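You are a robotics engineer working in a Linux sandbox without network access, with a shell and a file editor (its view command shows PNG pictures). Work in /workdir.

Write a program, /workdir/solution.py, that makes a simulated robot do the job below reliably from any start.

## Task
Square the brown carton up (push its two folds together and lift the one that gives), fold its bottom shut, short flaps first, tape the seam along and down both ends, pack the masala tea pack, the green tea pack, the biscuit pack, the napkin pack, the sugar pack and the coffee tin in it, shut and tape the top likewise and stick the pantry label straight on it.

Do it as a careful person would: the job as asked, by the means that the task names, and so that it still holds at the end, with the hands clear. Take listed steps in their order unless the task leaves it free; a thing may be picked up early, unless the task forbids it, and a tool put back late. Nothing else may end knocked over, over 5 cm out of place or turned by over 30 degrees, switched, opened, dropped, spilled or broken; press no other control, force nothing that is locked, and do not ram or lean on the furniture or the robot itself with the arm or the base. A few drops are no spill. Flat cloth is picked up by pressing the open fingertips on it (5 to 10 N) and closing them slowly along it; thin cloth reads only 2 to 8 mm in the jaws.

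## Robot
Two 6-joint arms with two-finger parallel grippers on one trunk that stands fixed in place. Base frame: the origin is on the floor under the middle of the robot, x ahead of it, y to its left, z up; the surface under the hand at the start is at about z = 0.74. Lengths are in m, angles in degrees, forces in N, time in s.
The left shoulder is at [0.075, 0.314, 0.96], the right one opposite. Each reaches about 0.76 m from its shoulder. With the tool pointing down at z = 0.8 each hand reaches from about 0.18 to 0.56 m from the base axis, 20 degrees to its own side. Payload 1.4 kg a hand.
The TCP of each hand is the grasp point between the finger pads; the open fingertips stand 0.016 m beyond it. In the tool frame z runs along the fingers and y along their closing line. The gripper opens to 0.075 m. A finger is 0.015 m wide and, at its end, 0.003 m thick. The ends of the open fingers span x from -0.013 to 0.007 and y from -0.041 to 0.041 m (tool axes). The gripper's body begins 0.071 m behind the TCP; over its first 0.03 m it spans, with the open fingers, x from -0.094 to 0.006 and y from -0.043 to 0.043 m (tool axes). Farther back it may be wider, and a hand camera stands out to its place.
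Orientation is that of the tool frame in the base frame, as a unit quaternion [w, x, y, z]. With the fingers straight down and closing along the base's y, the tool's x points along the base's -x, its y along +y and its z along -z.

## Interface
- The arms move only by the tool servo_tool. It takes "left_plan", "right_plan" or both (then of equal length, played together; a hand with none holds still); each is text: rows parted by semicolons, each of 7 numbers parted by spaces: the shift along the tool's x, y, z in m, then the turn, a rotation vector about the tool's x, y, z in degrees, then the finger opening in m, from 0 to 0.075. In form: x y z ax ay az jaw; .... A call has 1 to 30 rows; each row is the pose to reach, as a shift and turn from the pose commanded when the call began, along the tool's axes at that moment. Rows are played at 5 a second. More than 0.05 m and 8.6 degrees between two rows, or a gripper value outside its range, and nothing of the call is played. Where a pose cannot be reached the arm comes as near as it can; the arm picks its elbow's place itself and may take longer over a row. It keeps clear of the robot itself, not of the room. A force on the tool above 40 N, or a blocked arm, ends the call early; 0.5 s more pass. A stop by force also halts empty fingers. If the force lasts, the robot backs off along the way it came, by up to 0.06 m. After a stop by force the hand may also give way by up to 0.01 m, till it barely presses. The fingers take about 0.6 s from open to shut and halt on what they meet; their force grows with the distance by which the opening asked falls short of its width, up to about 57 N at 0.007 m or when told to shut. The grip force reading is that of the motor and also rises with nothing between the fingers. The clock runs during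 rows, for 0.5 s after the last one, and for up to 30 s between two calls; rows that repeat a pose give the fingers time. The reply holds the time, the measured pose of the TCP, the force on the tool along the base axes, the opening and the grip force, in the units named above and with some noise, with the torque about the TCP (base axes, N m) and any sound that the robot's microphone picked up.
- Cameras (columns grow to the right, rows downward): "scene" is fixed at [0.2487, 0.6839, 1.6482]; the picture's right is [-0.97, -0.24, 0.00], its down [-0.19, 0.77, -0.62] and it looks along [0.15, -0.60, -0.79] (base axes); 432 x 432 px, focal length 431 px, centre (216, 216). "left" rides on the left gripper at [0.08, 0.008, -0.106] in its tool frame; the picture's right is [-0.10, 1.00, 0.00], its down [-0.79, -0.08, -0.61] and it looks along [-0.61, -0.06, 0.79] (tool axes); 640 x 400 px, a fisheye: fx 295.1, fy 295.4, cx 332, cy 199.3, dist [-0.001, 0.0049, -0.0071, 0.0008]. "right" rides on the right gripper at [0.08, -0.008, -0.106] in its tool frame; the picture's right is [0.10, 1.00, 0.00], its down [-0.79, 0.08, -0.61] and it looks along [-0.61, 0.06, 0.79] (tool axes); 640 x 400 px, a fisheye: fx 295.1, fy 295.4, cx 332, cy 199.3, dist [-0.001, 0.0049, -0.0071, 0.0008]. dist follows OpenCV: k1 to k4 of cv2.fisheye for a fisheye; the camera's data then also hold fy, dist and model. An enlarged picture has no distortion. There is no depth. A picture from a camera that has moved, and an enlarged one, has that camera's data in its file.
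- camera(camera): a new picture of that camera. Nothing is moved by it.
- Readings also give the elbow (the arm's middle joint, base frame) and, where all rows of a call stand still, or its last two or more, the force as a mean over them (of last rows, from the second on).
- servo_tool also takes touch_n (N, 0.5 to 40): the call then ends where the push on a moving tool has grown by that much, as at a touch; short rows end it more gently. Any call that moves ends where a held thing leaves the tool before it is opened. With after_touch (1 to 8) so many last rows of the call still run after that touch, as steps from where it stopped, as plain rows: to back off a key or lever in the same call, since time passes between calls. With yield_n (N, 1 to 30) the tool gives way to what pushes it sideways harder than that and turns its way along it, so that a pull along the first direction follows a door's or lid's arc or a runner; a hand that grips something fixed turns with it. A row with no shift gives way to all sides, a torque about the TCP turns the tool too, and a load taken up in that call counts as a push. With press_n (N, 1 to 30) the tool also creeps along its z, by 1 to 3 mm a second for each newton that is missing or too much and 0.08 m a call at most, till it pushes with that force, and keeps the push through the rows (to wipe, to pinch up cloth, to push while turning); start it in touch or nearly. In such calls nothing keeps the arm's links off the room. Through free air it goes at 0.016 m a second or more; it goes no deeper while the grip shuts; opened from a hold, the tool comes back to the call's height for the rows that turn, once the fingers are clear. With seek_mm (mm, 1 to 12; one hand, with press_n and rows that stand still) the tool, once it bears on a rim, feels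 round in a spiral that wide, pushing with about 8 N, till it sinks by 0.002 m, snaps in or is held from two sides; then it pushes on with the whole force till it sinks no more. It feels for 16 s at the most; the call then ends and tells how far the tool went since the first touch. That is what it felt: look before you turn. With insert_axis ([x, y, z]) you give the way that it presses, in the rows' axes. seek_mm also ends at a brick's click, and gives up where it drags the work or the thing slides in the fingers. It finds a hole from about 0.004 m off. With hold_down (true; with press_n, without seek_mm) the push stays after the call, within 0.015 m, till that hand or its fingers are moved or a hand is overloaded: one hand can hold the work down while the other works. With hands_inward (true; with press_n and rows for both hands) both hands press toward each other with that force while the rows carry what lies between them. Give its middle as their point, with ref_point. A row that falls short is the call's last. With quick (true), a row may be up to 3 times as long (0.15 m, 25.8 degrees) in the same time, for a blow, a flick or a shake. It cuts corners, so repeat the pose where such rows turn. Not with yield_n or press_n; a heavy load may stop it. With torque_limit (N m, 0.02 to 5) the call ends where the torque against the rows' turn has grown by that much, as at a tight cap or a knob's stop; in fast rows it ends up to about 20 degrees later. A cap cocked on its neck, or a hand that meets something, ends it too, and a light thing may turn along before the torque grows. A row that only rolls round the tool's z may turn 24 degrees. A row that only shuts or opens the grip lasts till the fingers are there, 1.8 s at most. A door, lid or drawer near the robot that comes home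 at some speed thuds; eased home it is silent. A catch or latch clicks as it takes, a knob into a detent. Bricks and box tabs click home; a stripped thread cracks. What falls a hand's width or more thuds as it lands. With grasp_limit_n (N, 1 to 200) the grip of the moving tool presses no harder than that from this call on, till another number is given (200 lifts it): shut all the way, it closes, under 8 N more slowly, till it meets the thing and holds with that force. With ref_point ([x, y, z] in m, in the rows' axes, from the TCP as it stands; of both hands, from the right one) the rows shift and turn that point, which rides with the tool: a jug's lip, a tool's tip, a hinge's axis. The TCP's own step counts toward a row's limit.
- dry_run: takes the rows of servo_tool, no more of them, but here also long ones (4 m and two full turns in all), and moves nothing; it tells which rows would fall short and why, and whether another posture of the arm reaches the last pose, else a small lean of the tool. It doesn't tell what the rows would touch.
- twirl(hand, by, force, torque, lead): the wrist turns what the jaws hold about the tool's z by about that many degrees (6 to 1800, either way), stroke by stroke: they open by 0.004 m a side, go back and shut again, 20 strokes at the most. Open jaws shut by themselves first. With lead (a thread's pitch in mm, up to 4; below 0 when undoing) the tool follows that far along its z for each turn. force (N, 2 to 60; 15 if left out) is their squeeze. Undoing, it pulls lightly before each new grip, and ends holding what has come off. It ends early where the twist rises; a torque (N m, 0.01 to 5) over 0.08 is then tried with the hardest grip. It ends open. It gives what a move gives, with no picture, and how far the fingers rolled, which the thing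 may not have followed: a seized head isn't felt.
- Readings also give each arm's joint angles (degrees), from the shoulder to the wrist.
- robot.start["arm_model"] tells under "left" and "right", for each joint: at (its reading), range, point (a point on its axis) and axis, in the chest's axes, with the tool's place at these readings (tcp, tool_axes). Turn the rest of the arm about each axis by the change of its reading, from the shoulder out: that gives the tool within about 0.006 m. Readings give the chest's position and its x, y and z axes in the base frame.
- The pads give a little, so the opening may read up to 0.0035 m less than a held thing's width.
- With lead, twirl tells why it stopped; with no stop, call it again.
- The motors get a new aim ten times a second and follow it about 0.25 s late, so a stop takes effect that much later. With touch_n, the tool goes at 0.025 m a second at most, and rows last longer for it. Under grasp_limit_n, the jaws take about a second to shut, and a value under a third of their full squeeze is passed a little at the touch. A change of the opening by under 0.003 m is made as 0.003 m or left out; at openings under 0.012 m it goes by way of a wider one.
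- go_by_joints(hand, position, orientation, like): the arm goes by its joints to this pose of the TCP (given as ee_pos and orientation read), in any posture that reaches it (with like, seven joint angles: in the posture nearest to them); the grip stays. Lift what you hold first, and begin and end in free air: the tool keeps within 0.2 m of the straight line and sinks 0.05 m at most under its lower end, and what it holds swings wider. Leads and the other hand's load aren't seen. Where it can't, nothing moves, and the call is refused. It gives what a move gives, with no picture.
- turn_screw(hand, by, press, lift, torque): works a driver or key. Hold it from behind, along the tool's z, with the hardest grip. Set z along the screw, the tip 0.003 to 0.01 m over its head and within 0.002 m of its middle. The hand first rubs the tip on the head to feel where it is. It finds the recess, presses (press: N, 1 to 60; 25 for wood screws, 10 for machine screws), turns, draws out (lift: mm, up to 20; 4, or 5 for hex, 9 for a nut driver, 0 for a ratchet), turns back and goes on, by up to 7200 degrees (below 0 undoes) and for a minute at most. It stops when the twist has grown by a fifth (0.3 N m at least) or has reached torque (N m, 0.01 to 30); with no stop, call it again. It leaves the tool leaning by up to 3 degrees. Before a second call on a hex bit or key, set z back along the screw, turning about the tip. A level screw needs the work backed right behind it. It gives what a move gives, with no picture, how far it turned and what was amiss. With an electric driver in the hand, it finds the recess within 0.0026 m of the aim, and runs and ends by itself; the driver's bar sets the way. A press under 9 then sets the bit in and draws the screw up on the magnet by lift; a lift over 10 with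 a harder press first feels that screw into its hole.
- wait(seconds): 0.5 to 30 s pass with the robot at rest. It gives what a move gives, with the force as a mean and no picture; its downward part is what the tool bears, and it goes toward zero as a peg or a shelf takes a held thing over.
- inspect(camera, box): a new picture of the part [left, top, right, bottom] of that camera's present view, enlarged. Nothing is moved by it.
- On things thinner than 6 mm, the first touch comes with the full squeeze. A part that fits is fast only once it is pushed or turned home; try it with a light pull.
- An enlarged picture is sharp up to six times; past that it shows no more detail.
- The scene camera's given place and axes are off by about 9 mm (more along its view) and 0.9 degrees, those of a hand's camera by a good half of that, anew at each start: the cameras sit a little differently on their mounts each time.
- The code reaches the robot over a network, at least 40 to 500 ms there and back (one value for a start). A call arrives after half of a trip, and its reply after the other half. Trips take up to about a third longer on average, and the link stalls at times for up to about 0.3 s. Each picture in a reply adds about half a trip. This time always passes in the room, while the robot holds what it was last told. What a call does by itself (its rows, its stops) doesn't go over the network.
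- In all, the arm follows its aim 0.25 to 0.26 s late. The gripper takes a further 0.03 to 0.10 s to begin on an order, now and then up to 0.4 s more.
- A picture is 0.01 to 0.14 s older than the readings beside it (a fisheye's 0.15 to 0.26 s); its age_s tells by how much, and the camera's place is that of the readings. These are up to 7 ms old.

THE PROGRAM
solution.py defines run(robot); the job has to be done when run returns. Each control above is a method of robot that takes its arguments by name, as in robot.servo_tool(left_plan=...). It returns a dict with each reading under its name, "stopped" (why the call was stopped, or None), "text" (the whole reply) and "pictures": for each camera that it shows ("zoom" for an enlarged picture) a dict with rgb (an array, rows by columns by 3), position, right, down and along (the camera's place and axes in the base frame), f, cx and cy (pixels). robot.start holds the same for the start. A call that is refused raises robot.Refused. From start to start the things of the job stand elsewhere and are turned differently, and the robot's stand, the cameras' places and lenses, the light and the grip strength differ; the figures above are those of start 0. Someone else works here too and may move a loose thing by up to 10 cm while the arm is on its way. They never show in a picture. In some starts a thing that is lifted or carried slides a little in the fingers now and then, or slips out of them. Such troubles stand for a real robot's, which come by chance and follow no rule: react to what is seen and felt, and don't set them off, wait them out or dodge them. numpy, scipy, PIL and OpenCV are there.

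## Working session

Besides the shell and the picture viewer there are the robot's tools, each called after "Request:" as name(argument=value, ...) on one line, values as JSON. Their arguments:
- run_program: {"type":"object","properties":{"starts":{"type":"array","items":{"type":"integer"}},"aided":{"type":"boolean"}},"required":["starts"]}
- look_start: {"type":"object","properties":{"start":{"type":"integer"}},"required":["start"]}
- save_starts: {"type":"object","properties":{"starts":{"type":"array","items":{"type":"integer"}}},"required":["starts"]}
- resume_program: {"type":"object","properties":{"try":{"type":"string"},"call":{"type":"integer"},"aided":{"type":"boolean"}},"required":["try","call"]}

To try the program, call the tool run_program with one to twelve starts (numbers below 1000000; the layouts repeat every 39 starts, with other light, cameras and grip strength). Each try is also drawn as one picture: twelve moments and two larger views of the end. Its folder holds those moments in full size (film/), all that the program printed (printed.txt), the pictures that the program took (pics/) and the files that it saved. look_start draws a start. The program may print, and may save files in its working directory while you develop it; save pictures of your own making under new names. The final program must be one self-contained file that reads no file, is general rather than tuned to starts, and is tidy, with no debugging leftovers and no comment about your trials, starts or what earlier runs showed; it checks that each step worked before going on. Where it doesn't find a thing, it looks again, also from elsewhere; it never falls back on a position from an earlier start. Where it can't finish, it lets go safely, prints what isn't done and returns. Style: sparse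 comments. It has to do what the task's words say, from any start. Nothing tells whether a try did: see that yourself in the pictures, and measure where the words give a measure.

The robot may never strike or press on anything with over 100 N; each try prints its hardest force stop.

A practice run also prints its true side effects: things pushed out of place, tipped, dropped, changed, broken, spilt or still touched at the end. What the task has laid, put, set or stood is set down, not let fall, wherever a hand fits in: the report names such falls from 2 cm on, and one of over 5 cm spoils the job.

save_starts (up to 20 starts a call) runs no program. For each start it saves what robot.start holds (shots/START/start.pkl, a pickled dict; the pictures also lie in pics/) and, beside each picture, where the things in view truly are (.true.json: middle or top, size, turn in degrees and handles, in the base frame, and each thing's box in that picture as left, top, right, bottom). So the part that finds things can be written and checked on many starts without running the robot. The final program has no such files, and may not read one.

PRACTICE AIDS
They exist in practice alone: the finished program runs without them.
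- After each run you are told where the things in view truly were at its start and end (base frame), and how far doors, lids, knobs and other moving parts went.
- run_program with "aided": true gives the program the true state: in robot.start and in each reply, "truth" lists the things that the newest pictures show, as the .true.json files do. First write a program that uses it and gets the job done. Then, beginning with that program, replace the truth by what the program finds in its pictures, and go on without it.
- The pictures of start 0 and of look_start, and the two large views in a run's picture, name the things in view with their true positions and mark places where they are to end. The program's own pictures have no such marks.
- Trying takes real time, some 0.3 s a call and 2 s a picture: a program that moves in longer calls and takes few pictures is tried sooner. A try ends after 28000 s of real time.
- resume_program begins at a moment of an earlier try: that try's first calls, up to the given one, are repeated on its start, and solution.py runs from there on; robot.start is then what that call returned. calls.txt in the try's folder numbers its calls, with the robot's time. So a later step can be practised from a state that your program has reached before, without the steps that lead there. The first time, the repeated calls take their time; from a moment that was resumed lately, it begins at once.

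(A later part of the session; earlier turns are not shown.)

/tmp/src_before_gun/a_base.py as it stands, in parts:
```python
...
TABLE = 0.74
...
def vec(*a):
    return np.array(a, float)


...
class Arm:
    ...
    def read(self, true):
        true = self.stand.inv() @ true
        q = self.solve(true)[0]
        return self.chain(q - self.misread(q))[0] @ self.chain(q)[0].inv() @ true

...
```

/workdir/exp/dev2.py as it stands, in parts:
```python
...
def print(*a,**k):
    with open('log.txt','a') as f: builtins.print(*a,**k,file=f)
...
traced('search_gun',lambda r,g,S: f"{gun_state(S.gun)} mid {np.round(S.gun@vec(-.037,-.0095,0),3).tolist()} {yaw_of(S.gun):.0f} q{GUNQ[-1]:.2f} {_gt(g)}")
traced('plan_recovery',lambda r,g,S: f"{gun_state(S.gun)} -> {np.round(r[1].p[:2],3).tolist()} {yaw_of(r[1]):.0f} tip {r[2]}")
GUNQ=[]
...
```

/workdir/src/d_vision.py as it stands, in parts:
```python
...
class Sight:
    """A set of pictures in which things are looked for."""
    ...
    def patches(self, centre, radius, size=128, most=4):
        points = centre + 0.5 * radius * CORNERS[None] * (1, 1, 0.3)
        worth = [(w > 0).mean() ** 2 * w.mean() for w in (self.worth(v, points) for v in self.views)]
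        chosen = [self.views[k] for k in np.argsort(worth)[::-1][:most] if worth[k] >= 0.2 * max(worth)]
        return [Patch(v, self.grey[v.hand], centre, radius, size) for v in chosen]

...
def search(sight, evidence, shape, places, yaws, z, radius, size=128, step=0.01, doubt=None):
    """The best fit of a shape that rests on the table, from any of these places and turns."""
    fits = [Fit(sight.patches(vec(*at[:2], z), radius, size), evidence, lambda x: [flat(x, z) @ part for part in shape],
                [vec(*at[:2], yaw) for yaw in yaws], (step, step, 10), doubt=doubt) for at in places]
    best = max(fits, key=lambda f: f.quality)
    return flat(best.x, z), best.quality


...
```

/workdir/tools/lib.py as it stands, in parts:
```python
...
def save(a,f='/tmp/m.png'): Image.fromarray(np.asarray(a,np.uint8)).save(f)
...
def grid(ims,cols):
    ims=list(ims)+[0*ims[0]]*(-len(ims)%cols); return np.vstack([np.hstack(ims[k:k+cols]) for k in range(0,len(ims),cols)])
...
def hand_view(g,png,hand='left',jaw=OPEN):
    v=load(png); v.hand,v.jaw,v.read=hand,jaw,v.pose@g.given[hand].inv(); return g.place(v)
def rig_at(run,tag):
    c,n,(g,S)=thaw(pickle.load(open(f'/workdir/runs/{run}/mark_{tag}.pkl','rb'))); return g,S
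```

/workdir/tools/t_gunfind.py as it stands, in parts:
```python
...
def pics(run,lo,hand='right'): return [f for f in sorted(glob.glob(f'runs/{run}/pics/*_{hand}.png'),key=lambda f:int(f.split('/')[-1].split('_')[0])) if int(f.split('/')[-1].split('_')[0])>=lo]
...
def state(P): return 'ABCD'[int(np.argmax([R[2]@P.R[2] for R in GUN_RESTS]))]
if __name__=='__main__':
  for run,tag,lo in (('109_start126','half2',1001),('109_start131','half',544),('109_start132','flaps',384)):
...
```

Request:
run_program(starts=[141,121,126,132,150,152], aided=true)

```text
start 141: the program ran to its end; ended at 3426 s after 1549 calls; force stops 0; side effects: none; picture: runs/110_start141/film.png
truly, at the start (base frame, m): brown carton middle [0.343, -0.019, 0.742], turned -72.0 degrees; masala tea pack middle [0.524, 0.109, 0.76], turned 108.0 degrees; brown carton inside top [0.301, -0.033, 0.828], turned -72.0 degrees; green tea pack middle [0.384, 0.315, 0.76], turned 129.0 degrees; biscuit pack middle [0.606, -0.008, 0.755], turned -105.0 degrees; napkin pack middle [0.601, 0.271, 0.753], turned -141.0 degrees; sugar pack middle [0.379, 0.2, 0.757], turned -163.0 degrees; coffee tin middle [0.475, 0.212, 0.76], turned -48.0 degrees; pantry label middle [0.663, -0.252, 0.815], turned -84.0 degrees; brown carton left bottom flap middle [0.245, -0.008, 0.749], turned to 0.0 degrees (shut 90.0, open 0.0); brown carton front bottom flap middle [0.254, -0.048, 0.742], turned to 0.0 degrees (shut 90.0, open 0.0); brown carton left top flap middle [0.417, 0.046, 0.749], turned to 0.0 degrees (shut 90.0, open 0.0); brown carton left wall middle [0.331, 0.019, 0.749], turned to 2.0 degrees (shut 90.0, open 0.0); brown carton back bottom flap middle [0.305, -0.21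, 0.752], turned to 0.0 degrees (shut 90.0, open 0.0); brown carton front top flap middle [0.433, 0.009, 0.742], turned to 0.0 degrees (shut 90.0, open 0.0); brown carton back wall middle [0.395, -0.181, 0.752], turned to 178.0 degrees (shut 90.0, open 0.0)
truly, at the end (base frame, m): brown carton middle [0.436, -0.024, 0.792], turned -84.0 degrees; pantry label middle [0.394, -0.036, 0.845], turned 6.0 degrees; red tape gun middle [0.52, -0.474, 0.769], turned 30.0 degrees; fuse carrier middle [0.343, 0.75, 0.765], turned 180.0 degrees; brown carton right wall middle [0.363, -0.159, 0.792], turned to 90.7 degrees (shut 90.0, open 0.0); parts board middle [0.343, 0.75, 0.757], turned -90.0 degrees; brown carton right top flap middle [0.359, -0.116, 0.839], turned to 89.9 degrees (shut 90.0, open 0.0); brown carton left wall middle [0.336, 0.094, 0.792], turned to 90.7 degrees (shut 90.0, open 0.0); cover plate middle [0.503, 0.745, 0.753], turned -90.0 degrees; brown carton right bottom flap middle [0.359, -0.116, 0.745], turned to 89.7 degrees (shut 90.0, open 0.0); brown carton left top flap middle [0.34, 0.051, 0.839], turned to 89.9 degrees (shut 90.0, open 0.0)
truly, parts that move: brown carton left bottom flap turns from 90 (shut) to 0 (open) degrees: 0 at the start, 0 to 148.5 on the way, 89.7 at the end; brown carton front bottom flap turns from 90 (shut) to 0 (open) degrees: 0 at the start, 0 to 90.3 on the way, 90 at the end; brown carton left top flap turns from 90 (shut) to 0 (open) degrees: 0 at the start, 0 to 123.2 on the way, 89.9 at the end; brown carton left wall turns from 90 (shut) to 0 (open) degrees: 2 at the start, 2 to 135 on the way, 90.7 at the end; brown carton back bottom flap turns from 90 (shut) to 0 (open) degrees: 0 at the start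, -12.3 to 90.3 on the way, 90 at the end; brown carton front top flap turns from 90 (shut) to 0 (open) degrees: 0 at the start, -0.3 to 90.3 on the way, 90.2 at the end; brown carton back wall turns from 90 (shut) to 0 (open) degrees: 178 at the start, 45 to 178 on the way, 89.3 at the end; brown carton back top flap turns from 90 (shut) to 0 (open) degrees: 0 at the start, -8.8 to 90.3 on the way, 89.9 at the end
ok end

start 121: the program ran to its end; ended at 1287 s after 619 calls; force stops 0; side effects: none; picture: runs/110_start121/film.png
truly, at the start (base frame, m): brown carton middle [0.42, -0.099, 0.742], turned -70.0 degrees; masala tea pack middle [0.657, -0.043, 0.76], turned -82.0 degrees; brown carton inside top [0.378, -0.114, 0.828], turned -70.0 degrees; green tea pack middle [0.527, 0.278, 0.76], turned -101.0 degrees; biscuit pack middle [0.684, 0.202, 0.755], turned -77.0 degrees; napkin pack middle [0.399, 0.156, 0.753], turned 115.0 degrees; sugar pack middle [0.583, 0.088, 0.757], turned -120.0 degrees; coffee tin middle [0.419, 0.261, 0.76], turned 1.0 degrees; pantry label middle [0.799, -0.334, 0.815], turned -98.0 degrees; brown carton left bottom flap middle [0.321, -0.092, 0.749], turned to 0.0 degrees (shut 90.0, open 0.0); brown carton front bottom flap middle [0.332, -0.131, 0.742], turned to 0.0 degrees (shut 90.0, open 0.0); brown carton left wall middle [0.406, -0.061, 0.749], turned to 2.0 degrees (shut 90.0, open 0.0); brown carton back bottom flap middle [0.39, -0.291, 0.752], turned to 0.0 degrees (shut 90.0, open 0.0); brown carton left top flap middle [0.49, -0.03, 0.749], turned to 0.0 degrees (shut 90.0, open 0.0); brown carton front top flap middle [0.508, -0.066, 0.742], turned to 0.0 degrees (shut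 90.0, open 0.0); brown carton back wall middle [0.479, -0.258, 0.752], turned to 178.0 degrees (shut 90.0, open 0.0)
truly, at the end (base frame, m): masala tea pack middle [0.347, 0.342, 0.76], turned -150.0 degrees; brown carton inside top [0.402, -0.031, 0.921], turned 95.0 degrees; green tea pack middle [0.527, 0.278, 0.76], turned -101.0 degrees; biscuit pack middle [0.611, 0.271, 0.755], turned -78.0 degrees; napkin pack middle [0.327, 0.23, 0.753], turned -90.0 degrees; sugar pack middle [0.562, 0.16, 0.757], turned -1.0 degrees; coffee tin middle [0.419, 0.261, 0.76], turned 1.0 degrees; pantry label middle [0.799, -0.334, 0.815], turned -98.0 degrees; brown carton right bottom flap middle [0.393, 0.056, 0.923], turned to 90.1 degrees (shut 90.0, open 0.0); brown carton right wall middle [0.391, 0.099, 0.876], turned to 87.7 degrees (shut 90.0, open 0.0); brown carton back bottom flap middle [0.358, -0.028, 0.927], turned to 90.1 degrees (shut 90.0, open 0.0); brown carton back wall middle [0.315, -0.031, 0.876], turned to 92.3 degrees (shut 90.0, open 0.0); brown carton front bottom flap middle [0.445, -0.027, 0.927], turned to 90.2 degrees (shut 90.0, open 0.0); brown carton left bottom flap middle [0.41, -0.111, 0.922], turned to 91.0 degrees (shut 90.0, open 0.0); brown carton left wall middle [0.412, -0.154, 0.876], turned to 87.7 degrees (shut 90.0, open 0.0); brown carton right top flap middle [0.391, 0.099, 0.787], turned to 0.0 degrees (shut 90.0, open 0.0)
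truly, parts that move: brown carton left bottom flap turns from 90 (shut) to 0 (open) degrees: 0 at the start, 0 to 149.8 on the way, 91 at the end; brown carton front bottom flap turns from 90 (shut) to 0 (open) degrees: 0 at the start, -3.4 to 90.3 on the way, 90.2 at the end; brown carton left wall turns from 90 (shut) to 0 (open) degrees: 2 at the start, 2 to 135 on the way, 87.7 at the end; brown carton back bottom flap turns from 90 (shut) to 0 (open) degrees: 0 at the start, -14.3 to 90.3 on the way, 90.1 at the end; brown carton left top flap turns from 90 (shut) to 0 (open) degrees: 0 at the start, 0 to 1.4 on the way, 1.1 at the end; brown carton front top flap turns from 90 (shut) to 0 (open) degrees: 0 at the start, -0.5 to 0.7 on the way, 0.2 at the end; brown carton back wall turns from 90 (shut) to 0 (open) degrees: 178 at the start, 45 to 178 on the way, 92.3 at the end; brown carton back top flap turns from 90 (shut) to 0 (open) degrees: 0 at the start, 0 to 3 on the way, 0.6 at the end
FAILED strip2 Failed('the tape gun has fallen out of reach')

start 126: the program ran to its end; ended at 1037 s after 468 calls; force stops 0; side effects: none; picture: runs/110_start126/film.png
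truly, at the start (base frame, m): brown carton middle [0.267, -0.063, 0.742], turned -86.0 degrees; masala tea pack middle [0.397, 0.137, 0.76], turned -7.0 degrees; brown carton inside top [0.223, -0.067, 0.828], turned -86.0 degrees; green tea pack middle [0.26, 0.286, 0.76], turned 85.0 degrees; biscuit pack middle [0.516, 0.257, 0.755], turned -78.0 degrees; napkin pack middle [0.491, 0.026, 0.753], turned 175.0 degrees; sugar pack middle [0.391, 0.209, 0.757], turned -176.0 degrees; coffee tin middle [0.527, -0.095, 0.76], turned -60.0 degrees; pantry label middle [0.534, -0.308, 0.815], turned -85.0 degrees; brown carton front top flap middle [0.361, -0.056, 0.742], turned to 0.0 degrees (shut 90.0, open 0.0); brown carton left top flap middle [0.354, -0.017, 0.749], turned to 0.0 degrees (shut 90.0, open 0.0); brown carton left wall middle [0.264, -0.023, 0.749], turned to 2.0 degrees (shut 90.0, open 0.0); brown carton back top flap middle [0.374, -0.226, 0.752], turned to 0.0 degrees (shut 90.0, open 0.0); brown carton back wall middle [0.28, -0.233, 0.752], turned to 178.0 degrees (shut 90.0, open 0.0); brown carton right top flap middle [0.373, -0.266, 0.745], turned to -0.0 degrees (shut 90.0, open 0.0); brown carton right wall middle [0.283, -0.273, 0.745], turned to 2.0 degrees (shut 90.0, open 0.0)
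truly, at the end (base frame, m): brown carton middle [0.286, -0.04, 0.876], turned -78.0 degrees; masala tea pack middle [0.359, 0.367, 0.76], turned 31.0 degrees; green tea pack middle [0.26, 0.286, 0.76], turned 85.0 degrees; biscuit pack middle [0.516, 0.257, 0.755], turned -78.0 degrees; napkin pack middle [0.409, 0.298, 0.753], turned -149.0 degrees; sugar pack middle [0.391, 0.209, 0.757], turned -176.0 degrees; coffee tin middle [0.523, 0.37, 0.76], turned -4.0 degrees; pantry label middle [0.534, -0.308, 0.815], turned -85.0 degrees; red tape gun middle [0.443, -0.515, 0.767], turned 124.0 degrees; brown carton right wall middle [0.398, -0.149, 0.876], turned to 87.7 degrees (shut 90.0, open 0.0); label feeder middle [0.56, -0.306, 0.777], turned -85.0 degrees; brown carton right bottom flap middle [0.39, -0.107, 0.923], turned to 90.8 degrees (shut 90.0, open 0.0); fuse carrier middle [0.243, 0.75, 0.765], turned 180.0 degrees; brown carton right top flap middle [0.398, -0.149, 0.787], turned to -0.0 degrees (shut 90.0, open 0.0); parts board middle [0.243, 0.75, 0.757], turned -90.0 degrees; brown carton left wall middle [0.345, 0.099, 0.876], turned to 87.7 degrees (shut 90.0, open 0.0)
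truly, parts that move: brown carton front top flap turns from 90 (shut) to 0 (open) degrees: 0 at the start, -0.1 to 1.1 on the way, 0.1 at the end; brown carton left top flap turns from 90 (shut) to 0 (open) degrees: 0 at the start, 0 to 3.6 on the way, 0.7 at the end; brown carton left wall turns from 90 (shut) to 0 (open) degrees: 2 at the start, 2 to 105.5 on the way, 87.7 at the end; brown carton back top flap turns from 90 (shut) to 0 (open) degrees: 0 at the start, 0 to 1.9 on the way, 1.1 at the end; brown carton back wall turns from 90 (shut) to 0 (open) degrees: 178 at the start, 45 to 178 on the way, 92.3 at the end; brown carton right top flap turns from 90 (shut) to 0 (open) degrees: -0 at the start, -0 to -0 on the way, -0 at the end; brown carton right wall turns from 90 (shut) to 0 (open) degrees: 2 at the start, 2 to 135 on the way, 87.7 at the end; brown carton right bottom flap turns from 90 (shut) to 0 (open) degrees: -0 at the start, -0 to 149.2 on the way, 90.8 at the end
FAILED strip1 Failed('the tape gun was not found')

start 132: the program ran to its end; ended at 1237 s after 527 calls; force stops 0; side effects: none; picture: runs/110_start132/film.png
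truly, at the start (base frame, m): brown carton middle [0.36, 0.033, 0.742], turned -81.0 degrees; masala tea pack middle [0.467, 0.22, 0.76], turned 15.0 degrees; brown carton inside top [0.316, 0.026, 0.828], turned -81.0 degrees; green tea pack middle [0.282, 0.297, 0.76], turned -121.0 degrees; biscuit pack middle [0.562, 0.074, 0.755], turned -89.0 degrees; napkin pack middle [0.374, 0.374, 0.753], turned -96.0 degrees; sugar pack middle [0.589, 0.287, 0.757], turned 135.0 degrees; coffee tin middle [0.477, 0.315, 0.76], turned -147.0 degrees; pantry label middle [0.633, -0.195, 0.815], turned -90.0 degrees; brown carton front bottom flap middle [0.268, 0.018, 0.742], turned to 0.0 degrees (shut 90.0, open 0.0); brown carton left bottom flap middle [0.265, 0.058, 0.749], turned to 0.0 degrees (shut 90.0, open 0.0); brown carton back bottom flap middle [0.294, -0.15, 0.752], turned to 0.0 degrees (shut 90.0, open 0.0); brown carton left wall middle [0.354, 0.072, 0.749], turned to 2.0 degrees (shut 90.0, open 0.0); brown carton back wall middle [0.387, -0.135, 0.752], turned to 178.0 degrees (shut 90.0, open 0.0); brown carton front top flap middle [0.453, 0.047, 0.742], turned to 0.0 degrees (shut 90.0, open 0.0); brown carton left top flap middle [0.443, 0.086, 0.749], turned to 0.0 degrees (shut 90.0, open 0.0)
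truly, at the end (base frame, m): brown carton middle [0.439, -0.031, 0.876], turned 92.0 degrees; masala tea pack middle [0.503, 0.227, 0.76], turned -1.0 degrees; brown carton inside top [0.352, -0.035, 0.921], turned 92.0 degrees; green tea pack middle [0.282, 0.297, 0.76], turned -121.0 degrees; biscuit pack middle [0.588, 0.113, 0.755], turned -60.0 degrees; napkin pack middle [0.374, 0.374, 0.753], turned -96.0 degrees; sugar pack middle [0.589, 0.287, 0.757], turned 135.0 degrees; coffee tin middle [0.477, 0.315, 0.76], turned -147.0 degrees; pantry label middle [0.633, -0.195, 0.815], turned -90.0 degrees; brown carton right bottom flap middle [0.349, 0.05, 0.923], turned to 90.1 degrees (shut 90.0, open 0.0); brown carton right wall middle [0.347, 0.093, 0.876], turned to 89.4 degrees (shut 90.0, open 0.0); brown carton back bottom flap middle [0.309, -0.035, 0.927], turned to 90.3 degrees (shut 90.0, open 0.0); brown carton left bottom flap middle [0.356, -0.118, 0.923], turned to 90.4 degrees (shut 90.0, open 0.0); brown carton back wall middle [0.265, -0.037, 0.876], turned to 90.6 degrees (shut 90.0, open 0.0); brown carton front bottom flap middle [0.396, -0.033, 0.927], turned to 90.3 degrees (shut 90.0, open 0.0); brown carton left wall middle [0.357, -0.161, 0.876], turned to 89.4 degrees (shut 90.0, open 0.0)
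truly, parts that move: brown carton front bottom flap turns from 90 (shut) to 0 (open) degrees: 0 at the start, -2.8 to 90.3 on the way, 90.3 at the end; brown carton left bottom flap turns from 90 (shut) to 0 (open) degrees: 0 at the start, 0 to 148.7 on the way, 90.4 at the end; brown carton back bottom flap turns from 90 (shut) to 0 (open) degrees: 0 at the start, -13.3 to 90.3 on the way, 90.3 at the end; brown carton left wall turns from 90 (shut) to 0 (open) degrees: 2 at the start, 2 to 135 on the way, 89.4 at the end; brown carton back wall turns from 90 (shut) to 0 (open) degrees: 178 at the start, 45 to 178 on the way, 90.6 at the end; brown carton front top flap turns from 90 (shut) to 0 (open) degrees: 0 at the start, -0.3 to 2.3 on the way, 1.2 at the end; brown carton left top flap turns from 90 (shut) to 0 (open) degrees: 0 at the start, 0 to 4.5 on the way, 0.9 at the end; brown carton back top flap turns from 90 (shut) to 0 (open) degrees: 0 at the start, 0 to 1.9 on the way, 1 at the end
FAILED strip2 Failed('the tape gun has fallen out of reach')

start 150: the program ran to its end; ended at 2287 s after 1043 calls; force stops 0; side effects: none; picture: runs/110_start150/film.png
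truly, at the start (base frame, m): brown carton middle [0.365, -0.001, 0.742], turned -96.0 degrees; masala tea pack middle [0.348, 0.227, 0.76], turned 18.0 degrees; brown carton inside top [0.321, 0.004, 0.828], turned -96.0 degrees; green tea pack middle [0.25, 0.361, 0.76], turned 6.0 degrees; biscuit pack middle [0.553, -0.059, 0.755], turned 92.0 degrees; napkin pack middle [0.431, 0.321, 0.753], turned 2.0 degrees; sugar pack middle [0.54, 0.354, 0.757], turned -167.0 degrees; coffee tin middle [0.591, 0.094, 0.76], turned 14.0 degrees; pantry label middle [0.633, -0.245, 0.815], turned -90.0 degrees; brown carton back wall middle [0.346, -0.17, 0.752], turned to 178.0 degrees (shut 90.0, open 0.0); brown carton back bottom flap middle [0.253, -0.16, 0.752], turned to 0.0 degrees (shut 90.0, open 0.0); brown carton right wall middle [0.342, -0.21, 0.745], turned to 2.0 degrees (shut 90.0, open 0.0); brown carton front bottom flap middle [0.272, 0.009, 0.742], turned to 0.0 degrees (shut 90.0, open 0.0); brown carton right bottom flap middle [0.252, -0.2, 0.745], turned to -0.0 degrees (shut 90.0, open 0.0); brown carton back top flap middle [0.44, -0.181, 0.752], turned to 0.0 degrees (shut 90.0, open 0.0); brown carton left wall middle [0.369, 0.039, 0.749], turned to 2.0 degrees (shut 90.0, open 0.0)
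truly, at the end (base frame, m): brown carton middle [0.275, -0.031, 0.792], turned 91.0 degrees; pantry label middle [0.633, -0.245, 0.815], turned -90.0 degrees; red tape gun middle [0.264, 0.198, 0.767], turned 50.0 degrees; brown carton left wall middle [0.364, -0.156, 0.792], turned to 89.7 degrees (shut 90.0, open 0.0); brown carton left top flap middle [0.363, -0.113, 0.839], turned to 90.6 degrees (shut 90.0, open 0.0); fuse carrier middle [0.293, 0.8, 0.765], turned 180.0 degrees; parts board middle [0.293, 0.8, 0.757], turned -90.0 degrees; brown carton right wall middle [0.359, 0.097, 0.792], turned to 89.7 degrees (shut 90.0, open 0.0); brown carton right top flap middle [0.36, 0.054, 0.838], turned to 91.0 degrees (shut 90.0, open 0.0); cover plate middle [0.453, 0.795, 0.753], turned -90.0 degrees
truly, parts that move: brown carton back wall turns from 90 (shut) to 0 (open) degrees: 178 at the start, 45 to 178 on the way, 90.3 at the end; brown carton back bottom flap turns from 90 (shut) to 0 (open) degrees: 0 at the start, -12.7 to 90.3 on the way, 90 at the end; brown carton right wall turns from 90 (shut) to 0 (open) degrees: 2 at the start, 2 to 135 on the way, 89.7 at the end; brown carton front bottom flap turns from 90 (shut) to 0 (open) degrees: 0 at the start, -0.4 to 90.3 on the way, 90 at the end; brown carton right bottom flap turns from 90 (shut) to 0 (open) degrees: -0 at the start, -0 to 148 on the way, 89.7 at the end; brown carton back top flap turns from 90 (shut) to 0 (open) degrees: 0 at the start, -10.3 to 90.3 on the way, 90.3 at the end; brown carton left wall turns from 90 (shut) to 0 (open) degrees: 2 at the start, 2 to 103.6 on the way, 89.7 at the end; brown carton right top flap turns from 90 (shut) to 0 (open) degrees: -0 at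 the start, -0 to 140.6 on the way, 91 at the end
FAILED strip3 Failed('the tape gun was not found')

start 152: the program ran to its end; ended at 2582 s after 1230 calls; force stops 1, the hardest at 40 N; side effects: none; picture: runs/110_start152/film.png
truly, at the start (base frame, m): brown carton middle [0.35, -0.123, 0.742], turned -80.0 degrees; masala tea pack middle [0.365, 0.139, 0.76], turned -3.0 degrees; brown carton inside top [0.306, -0.131, 0.828], turned -80.0 degrees; green tea pack middle [0.334, 0.261, 0.76], turned 10.0 degrees; biscuit pack middle [0.591, 0.014, 0.755], turned -117.0 degrees; napkin pack middle [0.595, 0.269, 0.753], turned 73.0 degrees; sugar pack middle [0.484, 0.279, 0.757], turned 41.0 degrees; coffee tin middle [0.599, 0.16, 0.76], turned -96.0 degrees; pantry label middle [0.722, -0.321, 0.815], turned -119.0 degrees; brown carton left bottom flap middle [0.255, -0.099, 0.749], turned to 0.0 degrees (shut 90.0, open 0.0); brown carton front bottom flap middle [0.258, -0.139, 0.742], turned to 0.0 degrees (shut 90.0, open 0.0); brown carton left wall middle [0.343, -0.084, 0.749], turned to 2.0 degrees (shut 90.0, open 0.0); brown carton left top flap middle [0.432, -0.069, 0.749], turned to 0.0 degrees (shut 90.0, open 0.0); brown carton back bottom flap middle [0.286, -0.306, 0.752], turned to 0.0 degrees (shut 90.0, open 0.0); brown carton front top flap middle [0.443, -0.108, 0.742], turned to 0.0 degrees (shut 90.0, open 0.0); brown carton back wall middle [0.378, -0.291, 0.752], turned to 178.0 degrees (shut 90.0, open 0.0)
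truly, at the end (base frame, m): brown carton middle [0.457, -0.026, 0.792], turned -87.0 degrees; pantry label middle [0.411, -0.04, 0.845], turned 4.0 degrees; red tape gun middle [0.447, -0.532, 0.769], turned 30.0 degrees; fuse carrier middle [0.343, 0.7, 0.765], turned 180.0 degrees; parts board middle [0.343, 0.7, 0.757], turned -90.0 degrees; brown carton right wall middle [0.377, -0.157, 0.792], turned to 90.5 degrees (shut 90.0, open 0.0); brown carton right top flap middle [0.376, -0.114, 0.839], turned to 90.0 degrees (shut 90.0, open 0.0); cover plate middle [0.503, 0.695, 0.753], turned -90.0 degrees; brown carton left wall middle [0.363, 0.096, 0.792], turned to 90.5 degrees (shut 90.0, open 0.0); brown carton right bottom flap middle [0.376, -0.114, 0.745], turned to 89.7 degrees (shut 90.0, open 0.0); brown carton left top flap middle [0.365, 0.053, 0.839], turned to 90.0 degrees (shut 90.0, open 0.0)
truly, parts that move: brown carton left bottom flap turns from 90 (shut) to 0 (open) degrees: 0 at the start, 0 to 150.3 on the way, 89.7 at the end; brown carton front bottom flap turns from 90 (shut) to 0 (open) degrees: 0 at the start, 0 to 90.3 on the way, 90 at the end; brown carton left wall turns from 90 (shut) to 0 (open) degrees: 2 at the start, 2 to 135 on the way, 90.5 at the end; brown carton left top flap turns from 90 (shut) to 0 (open) degrees: 0 at the start, 0 to 119.6 on the way, 90 at the end; brown carton back bottom flap turns from 90 (shut) to 0 (open) degrees: 0 at the start, -14.4 to 90.3 on the way, 90 at the end; brown carton front top flap turns from 90 (shut) to 0 (open) degrees: 0 at the start, -0.7 to 90.3 on the way, 90.2 at the end; brown carton back wall turns from 90 (shut) to 0 (open) degrees: 178 at the start, 45 to 178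 on the way, 89.5 at the end; brown carton back top flap turns from 90 (shut) to 0 (open) degrees: 0 at the start, -9.4 to 90.3 on the way, 90 at the end
solution.py:2771: UserWarning: Optimal rotation is not uniquely or poorly defined for the given sets of vectors.
  A,B=np.array(A),np.array(B); R=Rotation.align_vectors(B-B.mean(0),A-A.mean(0))[0].as_matrix()
ok end
```

```bash
cd /workdir; for s in 141 121 126 132 150 152; do echo "== $s"; grep -E "DROP|search_gun|plan_recovery|Trying|STOP|Failed|grasp_gun False" runs/110_start$s/log.txt | sed 's/search_gun/S/; s/plan_recovery/P/; s/truth //; s/handle.*//; s/, /,/g' | cut -c1-170; done
```

```text
== 141
DROP c475 at 21/39 from tape_once [0.47,-0.42,1.05]
t1094 c490 S A mid [0.539,-0.62,0.769] 52 q0.85 [0.539,-0.628,0.769] yaw 54.0 tilt 0 
t1094 c490 P A -> [0.553,-0.442] 45 tip 0 
DROP c513 at 7/39 from tape_once [0.53,-0.5,0.94]
t1174 c528 S A mid [0.591,-0.524,0.769] 84 q0.85 [0.589,-0.529,0.769] yaw 85.0 tilt 0 
t1174 c528 P A -> [0.567,-0.459] 42 tip 0 
t1212 c546 S A mid [0.535,-0.521,0.769] 39 q0.89 [0.532,-0.526,0.769] yaw 40.0 tilt 0 
Trying again to pack the goods: the napkin pack could not be packed.
Trying again to pack the goods: the napkin pack could not be packed.
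DROP c1191 at 4/42 from tape_once [0.53,-0.54,0.89]
t2623 c1206 S A mid [0.563,-0.513,0.769] 57 q0.89 [0.56,-0.518,0.769] yaw 58.0 tilt 0 
DROP c1232 at 15/43 from tape_once [0.55,-0.47,0.98]
t2708 c1247 S A mid [0.586,-0.495,0.769] 73 q0.87 [0.583,-0.499,0.769] yaw 75.0 tilt 0 
t2708 c1247 P A -> [0.531,-0.416] 59 tip 0 
t2749 c1266 S A mid [0.543,-0.46,0.769] 55 q0.89 [0.539,-0.464,0.769] yaw 57.0 tilt 0 
DROP c1383 at 27/43 from tape_once [0.48,-0.41,1.04]
DROP c1407 at 32/46 from tape_once [0.47,-0.4,1.05]
STOP c1409 ['tape_end','tape_once','travel'] stopped in row 14 (right hand): the held thing left the tool; the commanded pose is now the measured one [[-31,-7,120,9,47,23
t3124 c1422 S A mid [0.536,-0.34,0.769] 84 q0.87 [0.53,-0.344,0.769] yaw 86.0 tilt 0 
t3124 c1422 P A -> [0.537,-0.416] 77 tip 0 
t3144 c1431 P A -> [0.584,-0.405] 56 tip 0 
== 121
STOP c184 ['clear','w','pick'] stopped in row 4 (left hand): the held thing left the tool; the commanded pose is now the measured one [[23,66,39,65,79,-98]]
DROP c428 at 15/42 from tape_once [0.53,-0.5,0.98]
t906 c443 S A mid [0.55,-0.556,0.769] 41 q0.86 [0.548,-0.553,0.769] yaw 44.0 tilt 0 
DROP c506 at 18/64 from put_gun [0.6,-0.12,1.18]
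t1054 c520 S A mid [0.662,-0.251,0.769] 69 q0.74 [0.665,-0.245,0.769] yaw 71.0 tilt 0 
t1054 c520 P A -> [0.554,-0.508] 43 tip 0 
t1059 c522 grasp_gun False w 0.0751 gun [0.675,-0.205,0.769] 70 err [7,2] -1.1 
t1059 c522 P A -> [0.554,-0.508] 43 tip 0 
DROP c590 at 30/39 from tape_once [0.49,-0.4,1.1]
DROP c594 at 25/36 from put_gun [0.51,-0.54,0.96]
t1264 c607 S C mid [0.518,-0.555,0.789] 108 q0.79 [0.52,-0.55,0.789] yaw 107.0 tilt 90 
Trying again to tape the bottom from the other end: the tape gun has fallen out of reach.
Trying again to tape the bottom from the other end: the tape gun has fallen out of reach.
[('recover_gun','draw_gun(rig,scene,*P(rig,scene))'),('w','r=f(*a,**k); s=_safe(say)(r,*a,**k)'),('plan_recovery',"raise Failed('the tape gun has fallen out of reach')")]
== 126
DROP c336 at 4/42 from tape_once [0.41,-0.54,0.88]
t794 c351 S A mid [0.438,-0.52,0.769] 49 q0.88 [0.463,-0.513,0.769] yaw 50.0 tilt 0 
t794 c351 P A -> [0.439,-0.505] 25 tip 0 
DROP c376 at 35/42 from tape_once [0.44,-0.38,1.09]
Trying again to tape the bottom from one end: the tape gun was not found.
Trying again to tape the bottom from one end: the tape gun was not found.
[('w','r=f(*a,**k); s=_safe(say)(r,*a,**k)'),('S',"scene.gun = scene.sure('tape gun',found)"),('sure',"raise Failed(f'the {name} was not found')")] Failed('the tape gun w
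== 132
DROP c334 at 6/42 from tape_once [0.44,-0.43,0.89]
t807 c349 S A mid [0.491,-0.45,0.769] 62 q0.88 [0.478,-0.458,0.769] yaw 62.0 tilt 0 
t807 c349 P A -> [0.459,-0.368] 44 tip 0 
DROP c505 at 41/55 from put_gun [0.53,-0.37,0.93]
t1213 c517 S C mid [0.516,-0.434,0.789] 108 q0.84 [0.502,-0.442,0.789] yaw 109.0 tilt 90 
Trying again to tape the bottom from the other end: the tape gun has fallen out of reach.
Trying again to tape the bottom from the other end: the tape gun has fallen out of reach.
[('recover_gun','draw_gun(rig,scene,*P(rig,scene))'),('w','r=f(*a,**k); s=_safe(say)(r,*a,**k)'),('plan_recovery',"raise Failed('the tape gun has fallen out of reach')")]
== 150
DROP c332 at 22/42 from tape_once [0.43,-0.42,1.0]
t760 c347 S C mid [0.406,-0.476,0.789] 44 q0.75 [0.419,-0.474,0.789] yaw 46.0 tilt 90 
t760 c347 P C -> [0.372,-0.349] 42 tip 40.0 
t802 c365 S A mid [0.373,-0.455,0.769] 13 q0.90 [0.393,-0.452,0.769] yaw 13.0 tilt 0 
t802 c365 P A -> [0.429,-0.423] 35 tip 0 
DROP c424 at 47/55 from put_gun [0.47,-0.44,0.89]
t947 c436 S A mid [0.531,-0.493,0.769] 65 q0.89 [0.546,-0.49,0.769] yaw 67.0 tilt 0 
t947 c436 P A -> [0.433,-0.429] 32 tip 0 
DROP c951 at 3/55 from put_gun [0.42,0.03,1.11]
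Trying again to tape the top from one end: the tape gun was not found.
Trying again to tape the top from one end: the tape gun was not found.
[('w','r=f(*a,**k); s=_safe(say)(r,*a,**k)'),('S',"scene.gun = scene.sure('tape gun',found)"),('sure',"raise Failed(f'the {name} was not found')")] Failed('the tape gun w
== 152
DROP c331 at 14/42 from tape_once [0.44,-0.49,0.96]
t693 c346 S A mid [0.434,-0.58,0.769] 63 q0.85 [0.454,-0.581,0.769] yaw 64.0 tilt 0 
t693 c346 P A -> [0.457,-0.497] 30 tip 0 
t714 c357 S A mid [0.435,-0.581,0.769] 63 q0.85 [0.454,-0.581,0.769] yaw 64.0 tilt 0 
t714 c357 grasp_gun False w 0.0746 gun [0.443,-0.544,0.769] 63 err [-18,0] -1.3 
t714 c357 P A -> [0.457,-0.497] 30 tip 0 
DROP c381 at 10/42 from tape_once [0.44,-0.52,0.93]
t785 c396 S A mid [0.478,-0.553,0.769] 85 q0.86 [0.499,-0.55,0.769] yaw 85.0 tilt 0 
t785 c396 P A -> [0.457,-0.502] 30 tip 0 
DROP c511 at 27/39 from tape_once [0.42,-0.42,1.07]
t1060 c526 S C mid [0.365,-0.478,0.789] 52 q0.76 [0.379,-0.48,0.789] yaw 55.0 tilt 90 
t1060 c526 P C -> [0.395,-0.464] 23 tip 40.0 
t1101 c543 S A mid [0.346,-0.55,0.769] -3 q0.83 [0.371,-0.552,0.769] yaw -4.0 tilt 0 
t1101 c543 P A -> [0.452,-0.528] 30 tip 0 
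DROP c924 at 19/39 from tape_once [0.42,-0.47,0.98]
t1957 c939 S C mid [0.388,-0.582,0.789] 64 q0.80 [0.405,-0.579,0.789] yaw 66.0 tilt 90 
t1957 c939 P C -> [0.418,-0.465] 5 tip 40.0 
t1980 c950 S C mid [0.388,-0.582,0.789] 64 q0.80 [0.405,-0.579,0.789] yaw 66.0 tilt 90 
t1980 c950 grasp_gun False w 0.0749 gun [0.404,-0.548,0.793] 64 err [-7,-7] -1.7 
t1980 c950 P C -> [0.429,-0.46] -13 tip 40.0 
t2014 c967 S A mid [0.336,-0.553,0.769] -31 q0.83 [0.362,-0.554,0.769] yaw -32.0 tilt 0 
t2014 c967 P A -> [0.453,-0.527] 29 tip 0 
STOP c976 ['draw_gun','w','grasp_gun'] stopped in row 1 (right hand): the force on the tool passed its limit at 40 N (the readings are from after the stop); the commanded
DROP c993 at 8/39 from tape_once [0.43,-0.53,0.92]
t2086 c1008 S A mid [0.509,-0.558,0.769] 57 q0.88 [0.529,-0.561,0.769] yaw 58.0 tilt 0 
t2086 c1008 P A -> [0.467,-0.529] 27 tip 0 
```

```bash
cd /workdir; cat > /tmp/t.py <<'E'
exec(open('/workdir/tools/t_gunfind.py').read().split("if __name__")[0])
ims=[]
for run,tag,lo,c,hands in (('110_start126','flaps',382,(.43,-.5),'right'),('110_start150','top',960,(.27,.2),'left'),('110_start121','half',596,(.51,-.53),'right'),('110_start132','half',507,(.5,-.42),'right')):
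    g,S=rig_at(run,tag); fs=pics(run,lo,hands)[:14]; V=[hand_view(g,f,hands) for f in fs]
    P=Sight(g,V).patches(vec(*c,TABLE+.04),0.2,240,4); print([f.split('/')[-1][:4] for f in fs])
    ims+=[p.rgb for p in P]+[0*P[0].rgb]*(4-len(P))
save(grid(ims,4))
E
python3 /tmp/t.py; grep -n -A28 "\[upright" runs/110_start141/log.txt | head -0; grep -E "nap" runs/110_start141/log.txt | cut -c1-150 | sed -n 1,24p
```

```text
['386_', '387_', '392_', '394_', '397_', '399_', '401_', '409_', '413_', '417_', '428_', '429_', '434_', '436_']
['968_', '985_', '1032', '1034', '1036', '1038', '1050', '1064', '1066', '1068', '1070', '1082', '1097', '1099']
['604_', '613_', '624_', '633_', '636_', '648_', '649_', '656_', '658_', '660_', '662_', '667_', '675_']
['514_', '518_', '528_', '531_', '537_', '561_', '568_', '570_', '572_', '574_', '578_', '584_']
label [1, 2] 0.1 | gun [8, 4] -1.3 | sheet [8, -3] 0.8 | mas [2, 0] 0.5 | gre [4, -1] -1.3 | bis [5, 0] 2.0 | cof [5, 1] -0.0 | sug [6, -1] -0.6 | nap
label [1, 2] 0.1 | gun [8, 4] -1.3 | sheet [8, -3] 0.8 | mas [2, 0] 0.5 | gre [4, -1] -1.3 | bis [5, 0] 2.0 | cof [5, 1] -0.0 | sug [6, -1] -0.6 | nap
label [1, 2] 0.1 | gun [8, 4] -1.3 | sheet [14, -1] -1.9 | mas [1, 7] -1.0 | gre [4, -1] -1.3 | bis [5, 2] 1.0 | cof [5, 1] -0.0 | sug [6, -1] -0.6 | 
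  cut a22 tcp[-76, -26, -18] true[7, 163, 82] C[357, -38, 927] F [-1, -1, -6] snap 
  cut a22 tcp[-88, -25, -18] true[2, 160, 79] C[353, -34, 927] F [1, 7, 3] snap 
t1616 c732 see_good nap True err [2, 1] 0.4 
t1630 c737 pick nap left (30, 0.0, 0) False w 0.075 inhand [-36, -5, 106] believed None 
t1631 c739 see_good nap False err [0, 0] -0.5 
t1631 c739 pick nap left (30, 0.0, 0) False w 0.075 inhand [-32, -1, 120] believed None 
t1633 c741 see_good nap True err [-5, -2] 0.1 
t1643 c747 pick nap left (40, 0.0, 0) True w 0.0435 inhand [-10, 6, 17] believed [-7, 0, 12] 
t1654 c753 put nap True [0.61, 0.32, 0.753] err [-1, 12] 1.0 
t1661 c755 see_good nap True err [9, -1] 1.4 
t1661 c755 pick nap left (-4, 0.02, 0) False w 0.075 inhand [22, 9, 79] believed None 
t1664 c758 see_good nap True err [7, 0] -2.6 
t1672 c764 pick nap left (-20, 0.0, 0) False w 0.075 inhand [-32, 12, 80] believed None 
t1674 c766 see_good nap True err [8, 0] -0.5 
t1682 c772 pick nap left (-20, 0.0, 0) False w 0.075 inhand [-33, 12, 80] believed None 
t1683 c774 see_good nap True err [7, -1] -1.1 
t1692 c780 pick nap left (-20, 0.0, 0) False w 0.075 inhand [-32, 12, 79] believed None 
t1693 c782 see_good nap True err [8, -1] -0.7 
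t1705 c789 pick nap left (-20, 0.0, 0) True w 0.043 inhand [-6, 7, 9] believed [-1, 0, 11] 
t1723 c798 put nap True [0.61, 0.31, 0.753] err [2, 4] 2.0 
look_for napkin pack 0.84859455 0.60416734
```

View /tmp/m.png

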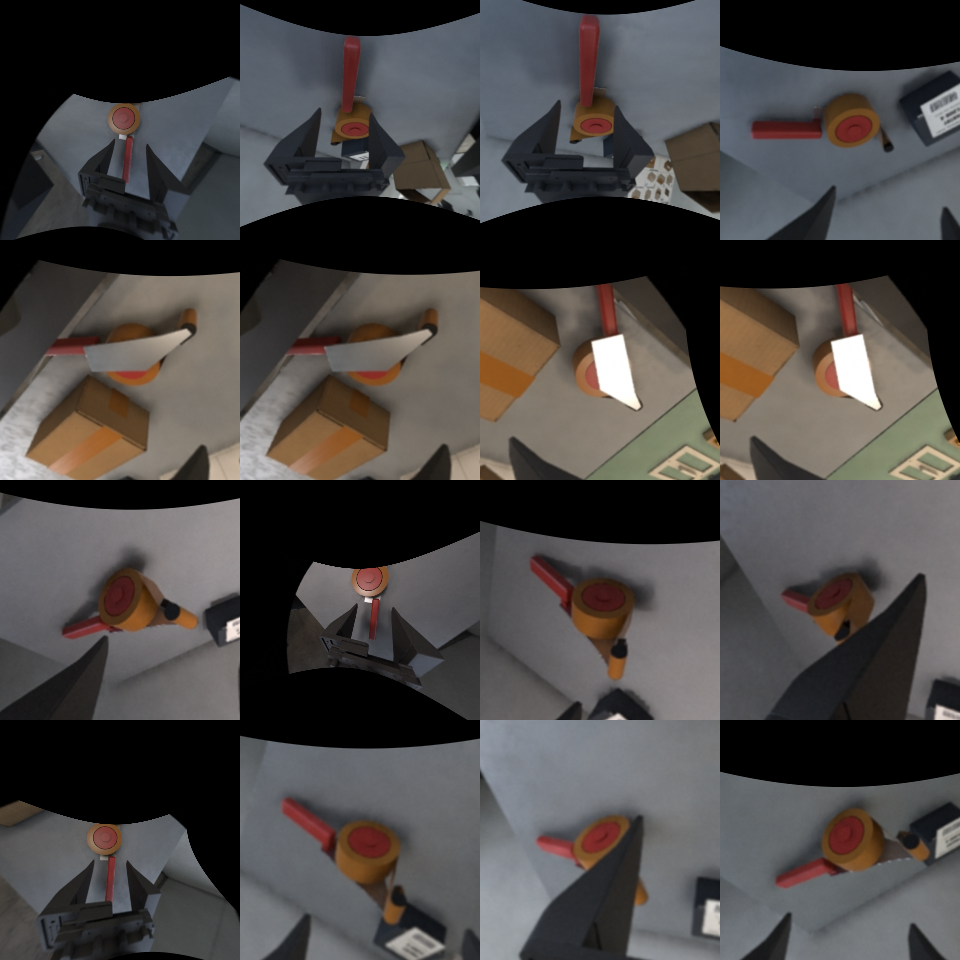

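```bash
cd /workdir; python3 - <<'E'
import glob,re
for f in sorted(glob.glob('runs/10[4-9]_*/trace.txt')):
    prev=None; 
    for l in open(f):
        m=re.search(r'r\[(.*?)\]F\[.*?\]w(\d+)',l)
        if not m: continue
        w=int(m.group(2)); ctx=l.split()[2]
        if prev and 17<prev[1]<34 and w<15 and re.search('gun|tape|strip',ctx): print(f[5:-10],prev[0],prev[2],'->',l.split()[0],ctx,m.group(1))
        prev=(ctx,w,m.group(1))
E
grep -E "^97[0-9] " runs/110_start152/trace.txt | cut -c1-110; grep -B3 -A2 "STOP c976" runs/110_start152/log.txt | cut -c1-260; grep -E "nap" runs/110_start141/log.txt | cut -c1-130 | sed -n 25,70p
```

```text
104_start41 put_gun>travel 515,-497,946 -> 970 put_gun>travel 337,-577,834
104_start60 slide_gun>grasp_gun 434,-590,758 -> 437 take_gun>slide_gun 485,-638,756
109_start126 tape_once>travel 412,-465,947 -> 901 tape_once>travel 393,-365,1044
109_start130 put_gun>travel 605,-212,1054 -> 453 put_gun>travel 547,-466,890
109_start131 tape_once>travel 391,-361,1106 -> 463 lay_strip>travel 399,-343,1038
109_start132 tape_once>take_gun 423,-442,822 -> 332 tape_once>travel 444,-401,989
109_start140 tape_once>take_gun 523,-478,812 -> 922 tape_once>travel 529,-463,891
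109_start140 take_gun>grasp_gun 541,-502,762 -> 950 tape_once>take_gun 542,-497,828
970 t2019 draw_gun>grasp_gun r[263,-526,804]F[-1,1,1]w60 M [0.374, -0.029, 0.791] rv [-126, 0, -127] th 90 lt=
971 t2020 grasp_gun>settle r[260,-524,801]F[1,1,0]w60 M [0.374, -0.029, 0.791] rv [-126, 0, -127] th 90 lt=88
972 t2021 draw_gun>grasp_gun r[259,-525,764]F[-1,2,10]w60 M [0.374, -0.029, 0.793] rv [-127, -2, -127] th 90 l
973 t2022 grasp_gun>settle r[260,-525,764]F[-4,5,17]w59 M [0.374, -0.029, 0.793] rv [-127, -2, -127] th 90 lb=
974 t2023 grasp_gun>settle r[260,-525,763]F[-5,4,24]w59 M [0.374, -0.029, 0.793] rv [-127, -2, -127] th 90 lb=
975 t2024 grasp_gun>settle r[260,-526,763]F[-5,6,28]w59 M [0.374, -0.029, 0.793] rv [-127, -2, -127] th 90 lb=
976 t2024 draw_gun>grasp_gun r[255,-538,761]F[1,0,2]w22 M [0.374, -0.029, 0.793] rv [-127, -2, -127] th 90 lb=
977 t2029 recover_gun>draw_gun r[364,-611,760]F[-6,5,3]w22 M [0.373, -0.029, 0.79] rv [-128, -1, -126] th 90 r
978 t2032 draw_gun>release_gun r[364,-604,833]F[-1,0,-1]w73 M [0.373, -0.029, 0.79] rv [-128, -1, -126] th 90 
t1989 c956 grasp_gun True w 0.0576 gun [0.408, -0.544, 0.793] 67 err [-4, -2] -0.8 
t2014 c967 search_gun A mid [0.336, -0.553, 0.769] -31 q0.83 truth [0.362, -0.554, 0.769] yaw -32.0 tilt 0 handle [0.273, -0.52, 0.769] 
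t2014 c967 plan_recovery A -> [0.453, -0.527] 29 tip 0 
STOP c976 ['draw_gun', 'w', 'grasp_gun'] stopped in row 1 (right hand): the force on the tool passed its limit at 40 N (the readings are from after the stop); the commanded pose is now the measured one [[-56, 27, 126, 16, 75, -19]]
t2024 c976 grasp_gun True w 0.0218 gun [0.371, -0.565, 0.769] -33 err [-18, 25] 1.4 stopped in row 1 (right hand): the force on the tool passed 
t2039 c983 see_carton q0.97 at [0.362, -0.028, 0.792] yaw 0.5 err [-12, 1, 1] -0.3 skew 0.0/-0.5 [56, 55, 87, 85] bt=52 ft=53 lb=90 lt=88 rt=88 
t1760 c818 see_good nap False err [2, -3] -0.4 
t1760 c818 pick nap left (-1, 0.026, 0) False w 0.075 inhand [-17, -115, 409] believed None 
t1768 c820 see_good nap True err [8, -3] 1.4 
t1780 c826 pick nap left (-20, 0.0, 0) True w 0.0429 inhand [-3, -5, 10] believed [-1, 0, 10] 
t1787 c831 put nap True [0.61, 0.3, 0.753] err [7, -4] 0.0 
t1789 c833 see_good nap True err [11, 2] -2.4 
t1789 c833 pick nap left (-1, 0.026, 0) False w 0.0749 inhand [22, -9, 78] believed None 
t1796 c835 see_good nap True err [1, -5] -1.8 
t1808 c842 pick nap left (30, 0.0, 0) True w 0.0435 inhand [-11, 6, 13] believed [-7, 0, 10] 
t1817 c849 put nap True [0.61, 0.31, 0.753] err [-1, -6] 1.0 
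t1823 c851 see_good nap True err [12, 0] -1.1 
t1823 c851 pick nap left (-1, 0.026, 0) False w 0.075 inhand [26, 2, 74] believed None 
Trying again to pack the goods: the napkin pack could not be packed.
t1849 c859 see_good nap True err [4, -6] -0.4 
t1859 c864 pick nap left (30, 0.0, 0) True w 0.0433 inhand [-11, 6, 12] believed [-8, 0, 11] 
t1870 c870 put nap True [0.61, 0.32, 0.753] err [3, 10] 1.0 
t1877 c872 see_good nap True err [9, 0] -0.4 
t1877 c872 pick nap left (-4, 0.02, 0) False w 0.075 inhand [17, 6, 75] believed None 
t1880 c875 see_good nap True err [7, 0] -1.1 
t1890 c880 pick nap left (-20, 0.0, 0) True w 0.0435 inhand [-5, 8, 12] believed [-2, 0, 12] 
t1905 c887 put nap True [0.61, 0.31, 0.753] err [5, 1] 0.0 
t1907 c889 see_good nap True err [11, 2] 0.1 
t1907 c889 pick nap left (-1, 0.026, 0) False w 0.075 inhand [16, -6, 79] believed None 
t1910 c892 see_good nap True err [10, 1] -3.4 
t1910 c892 pick nap left (-4, 0.02, 0) False w 0.075 inhand [5, -7, 70] believed None 
t1916 c894 see_good nap True err [4, -4] -2.1 
t1927 c900 pick nap left (30, 0.0, 0) True w 0.0435 inhand [-8, 7, 12] believed [-7, 0, 12] 
t1934 c905 put nap True [0.61, 0.31, 0.753] err [3, -1] 0.0 
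t1941 c907 see_good nap True err [12, 0] -0.9 
t1941 c907 pick nap left (-1, 0.026, 0) False w 0.075 inhand [18, -2, 71] believed None 
t1943 c910 see_good nap True err [9, -2] 0.6 
t1954 c915 pick nap left (-20, 0.0, 0) True w 0.0435 inhand [-5, -7, 13] believed [-2, 0, 13] 
t1962 c921 put nap True [0.61, 0.31, 0.753] err [3, 1] 0.0 
Trying again to pack the goods: the napkin pack could not be packed.
t1988 c931 see_good nap True err [11, 2] -0.5 
t1988 c931 pick nap left (-1, 0.026, 0) False w 0.075 inhand [20, 0, 69] believed None 
t1991 c934 see_good nap True err [9, -1] -0.4 
t2001 c939 pick nap left (-20, 0.0, 0) True w 0.0435 inhand [-6, -5, 9] believed [-1, 0, 9] 
t2009 c945 put nap True [0.61, 0.31, 0.753] err [5, 1] 1.0 
t2012 c948 see_good nap True err [12, 1] 0.1 
t2012 c948 pick nap left (-1, 0.026, 0) False w 0.075 inhand [20, 1, 67] believed None 
look_for napkin pack 0.8479127 0.5942186
t2050 c968 see_good nap False err [3, -4] -2.7 
t2050 c968 pick nap left (-20, 0.0, 0) False w 0.075 inhand [-10, -107, 406] believed None 
t2055 c970 see_good nap True err [2, -6] -1.1 
t2065 c975 pick nap left (30, 0.0, 0) True w 0.0435 inhand [-10, 7, 16] believed [-5, 0, 12] 
```

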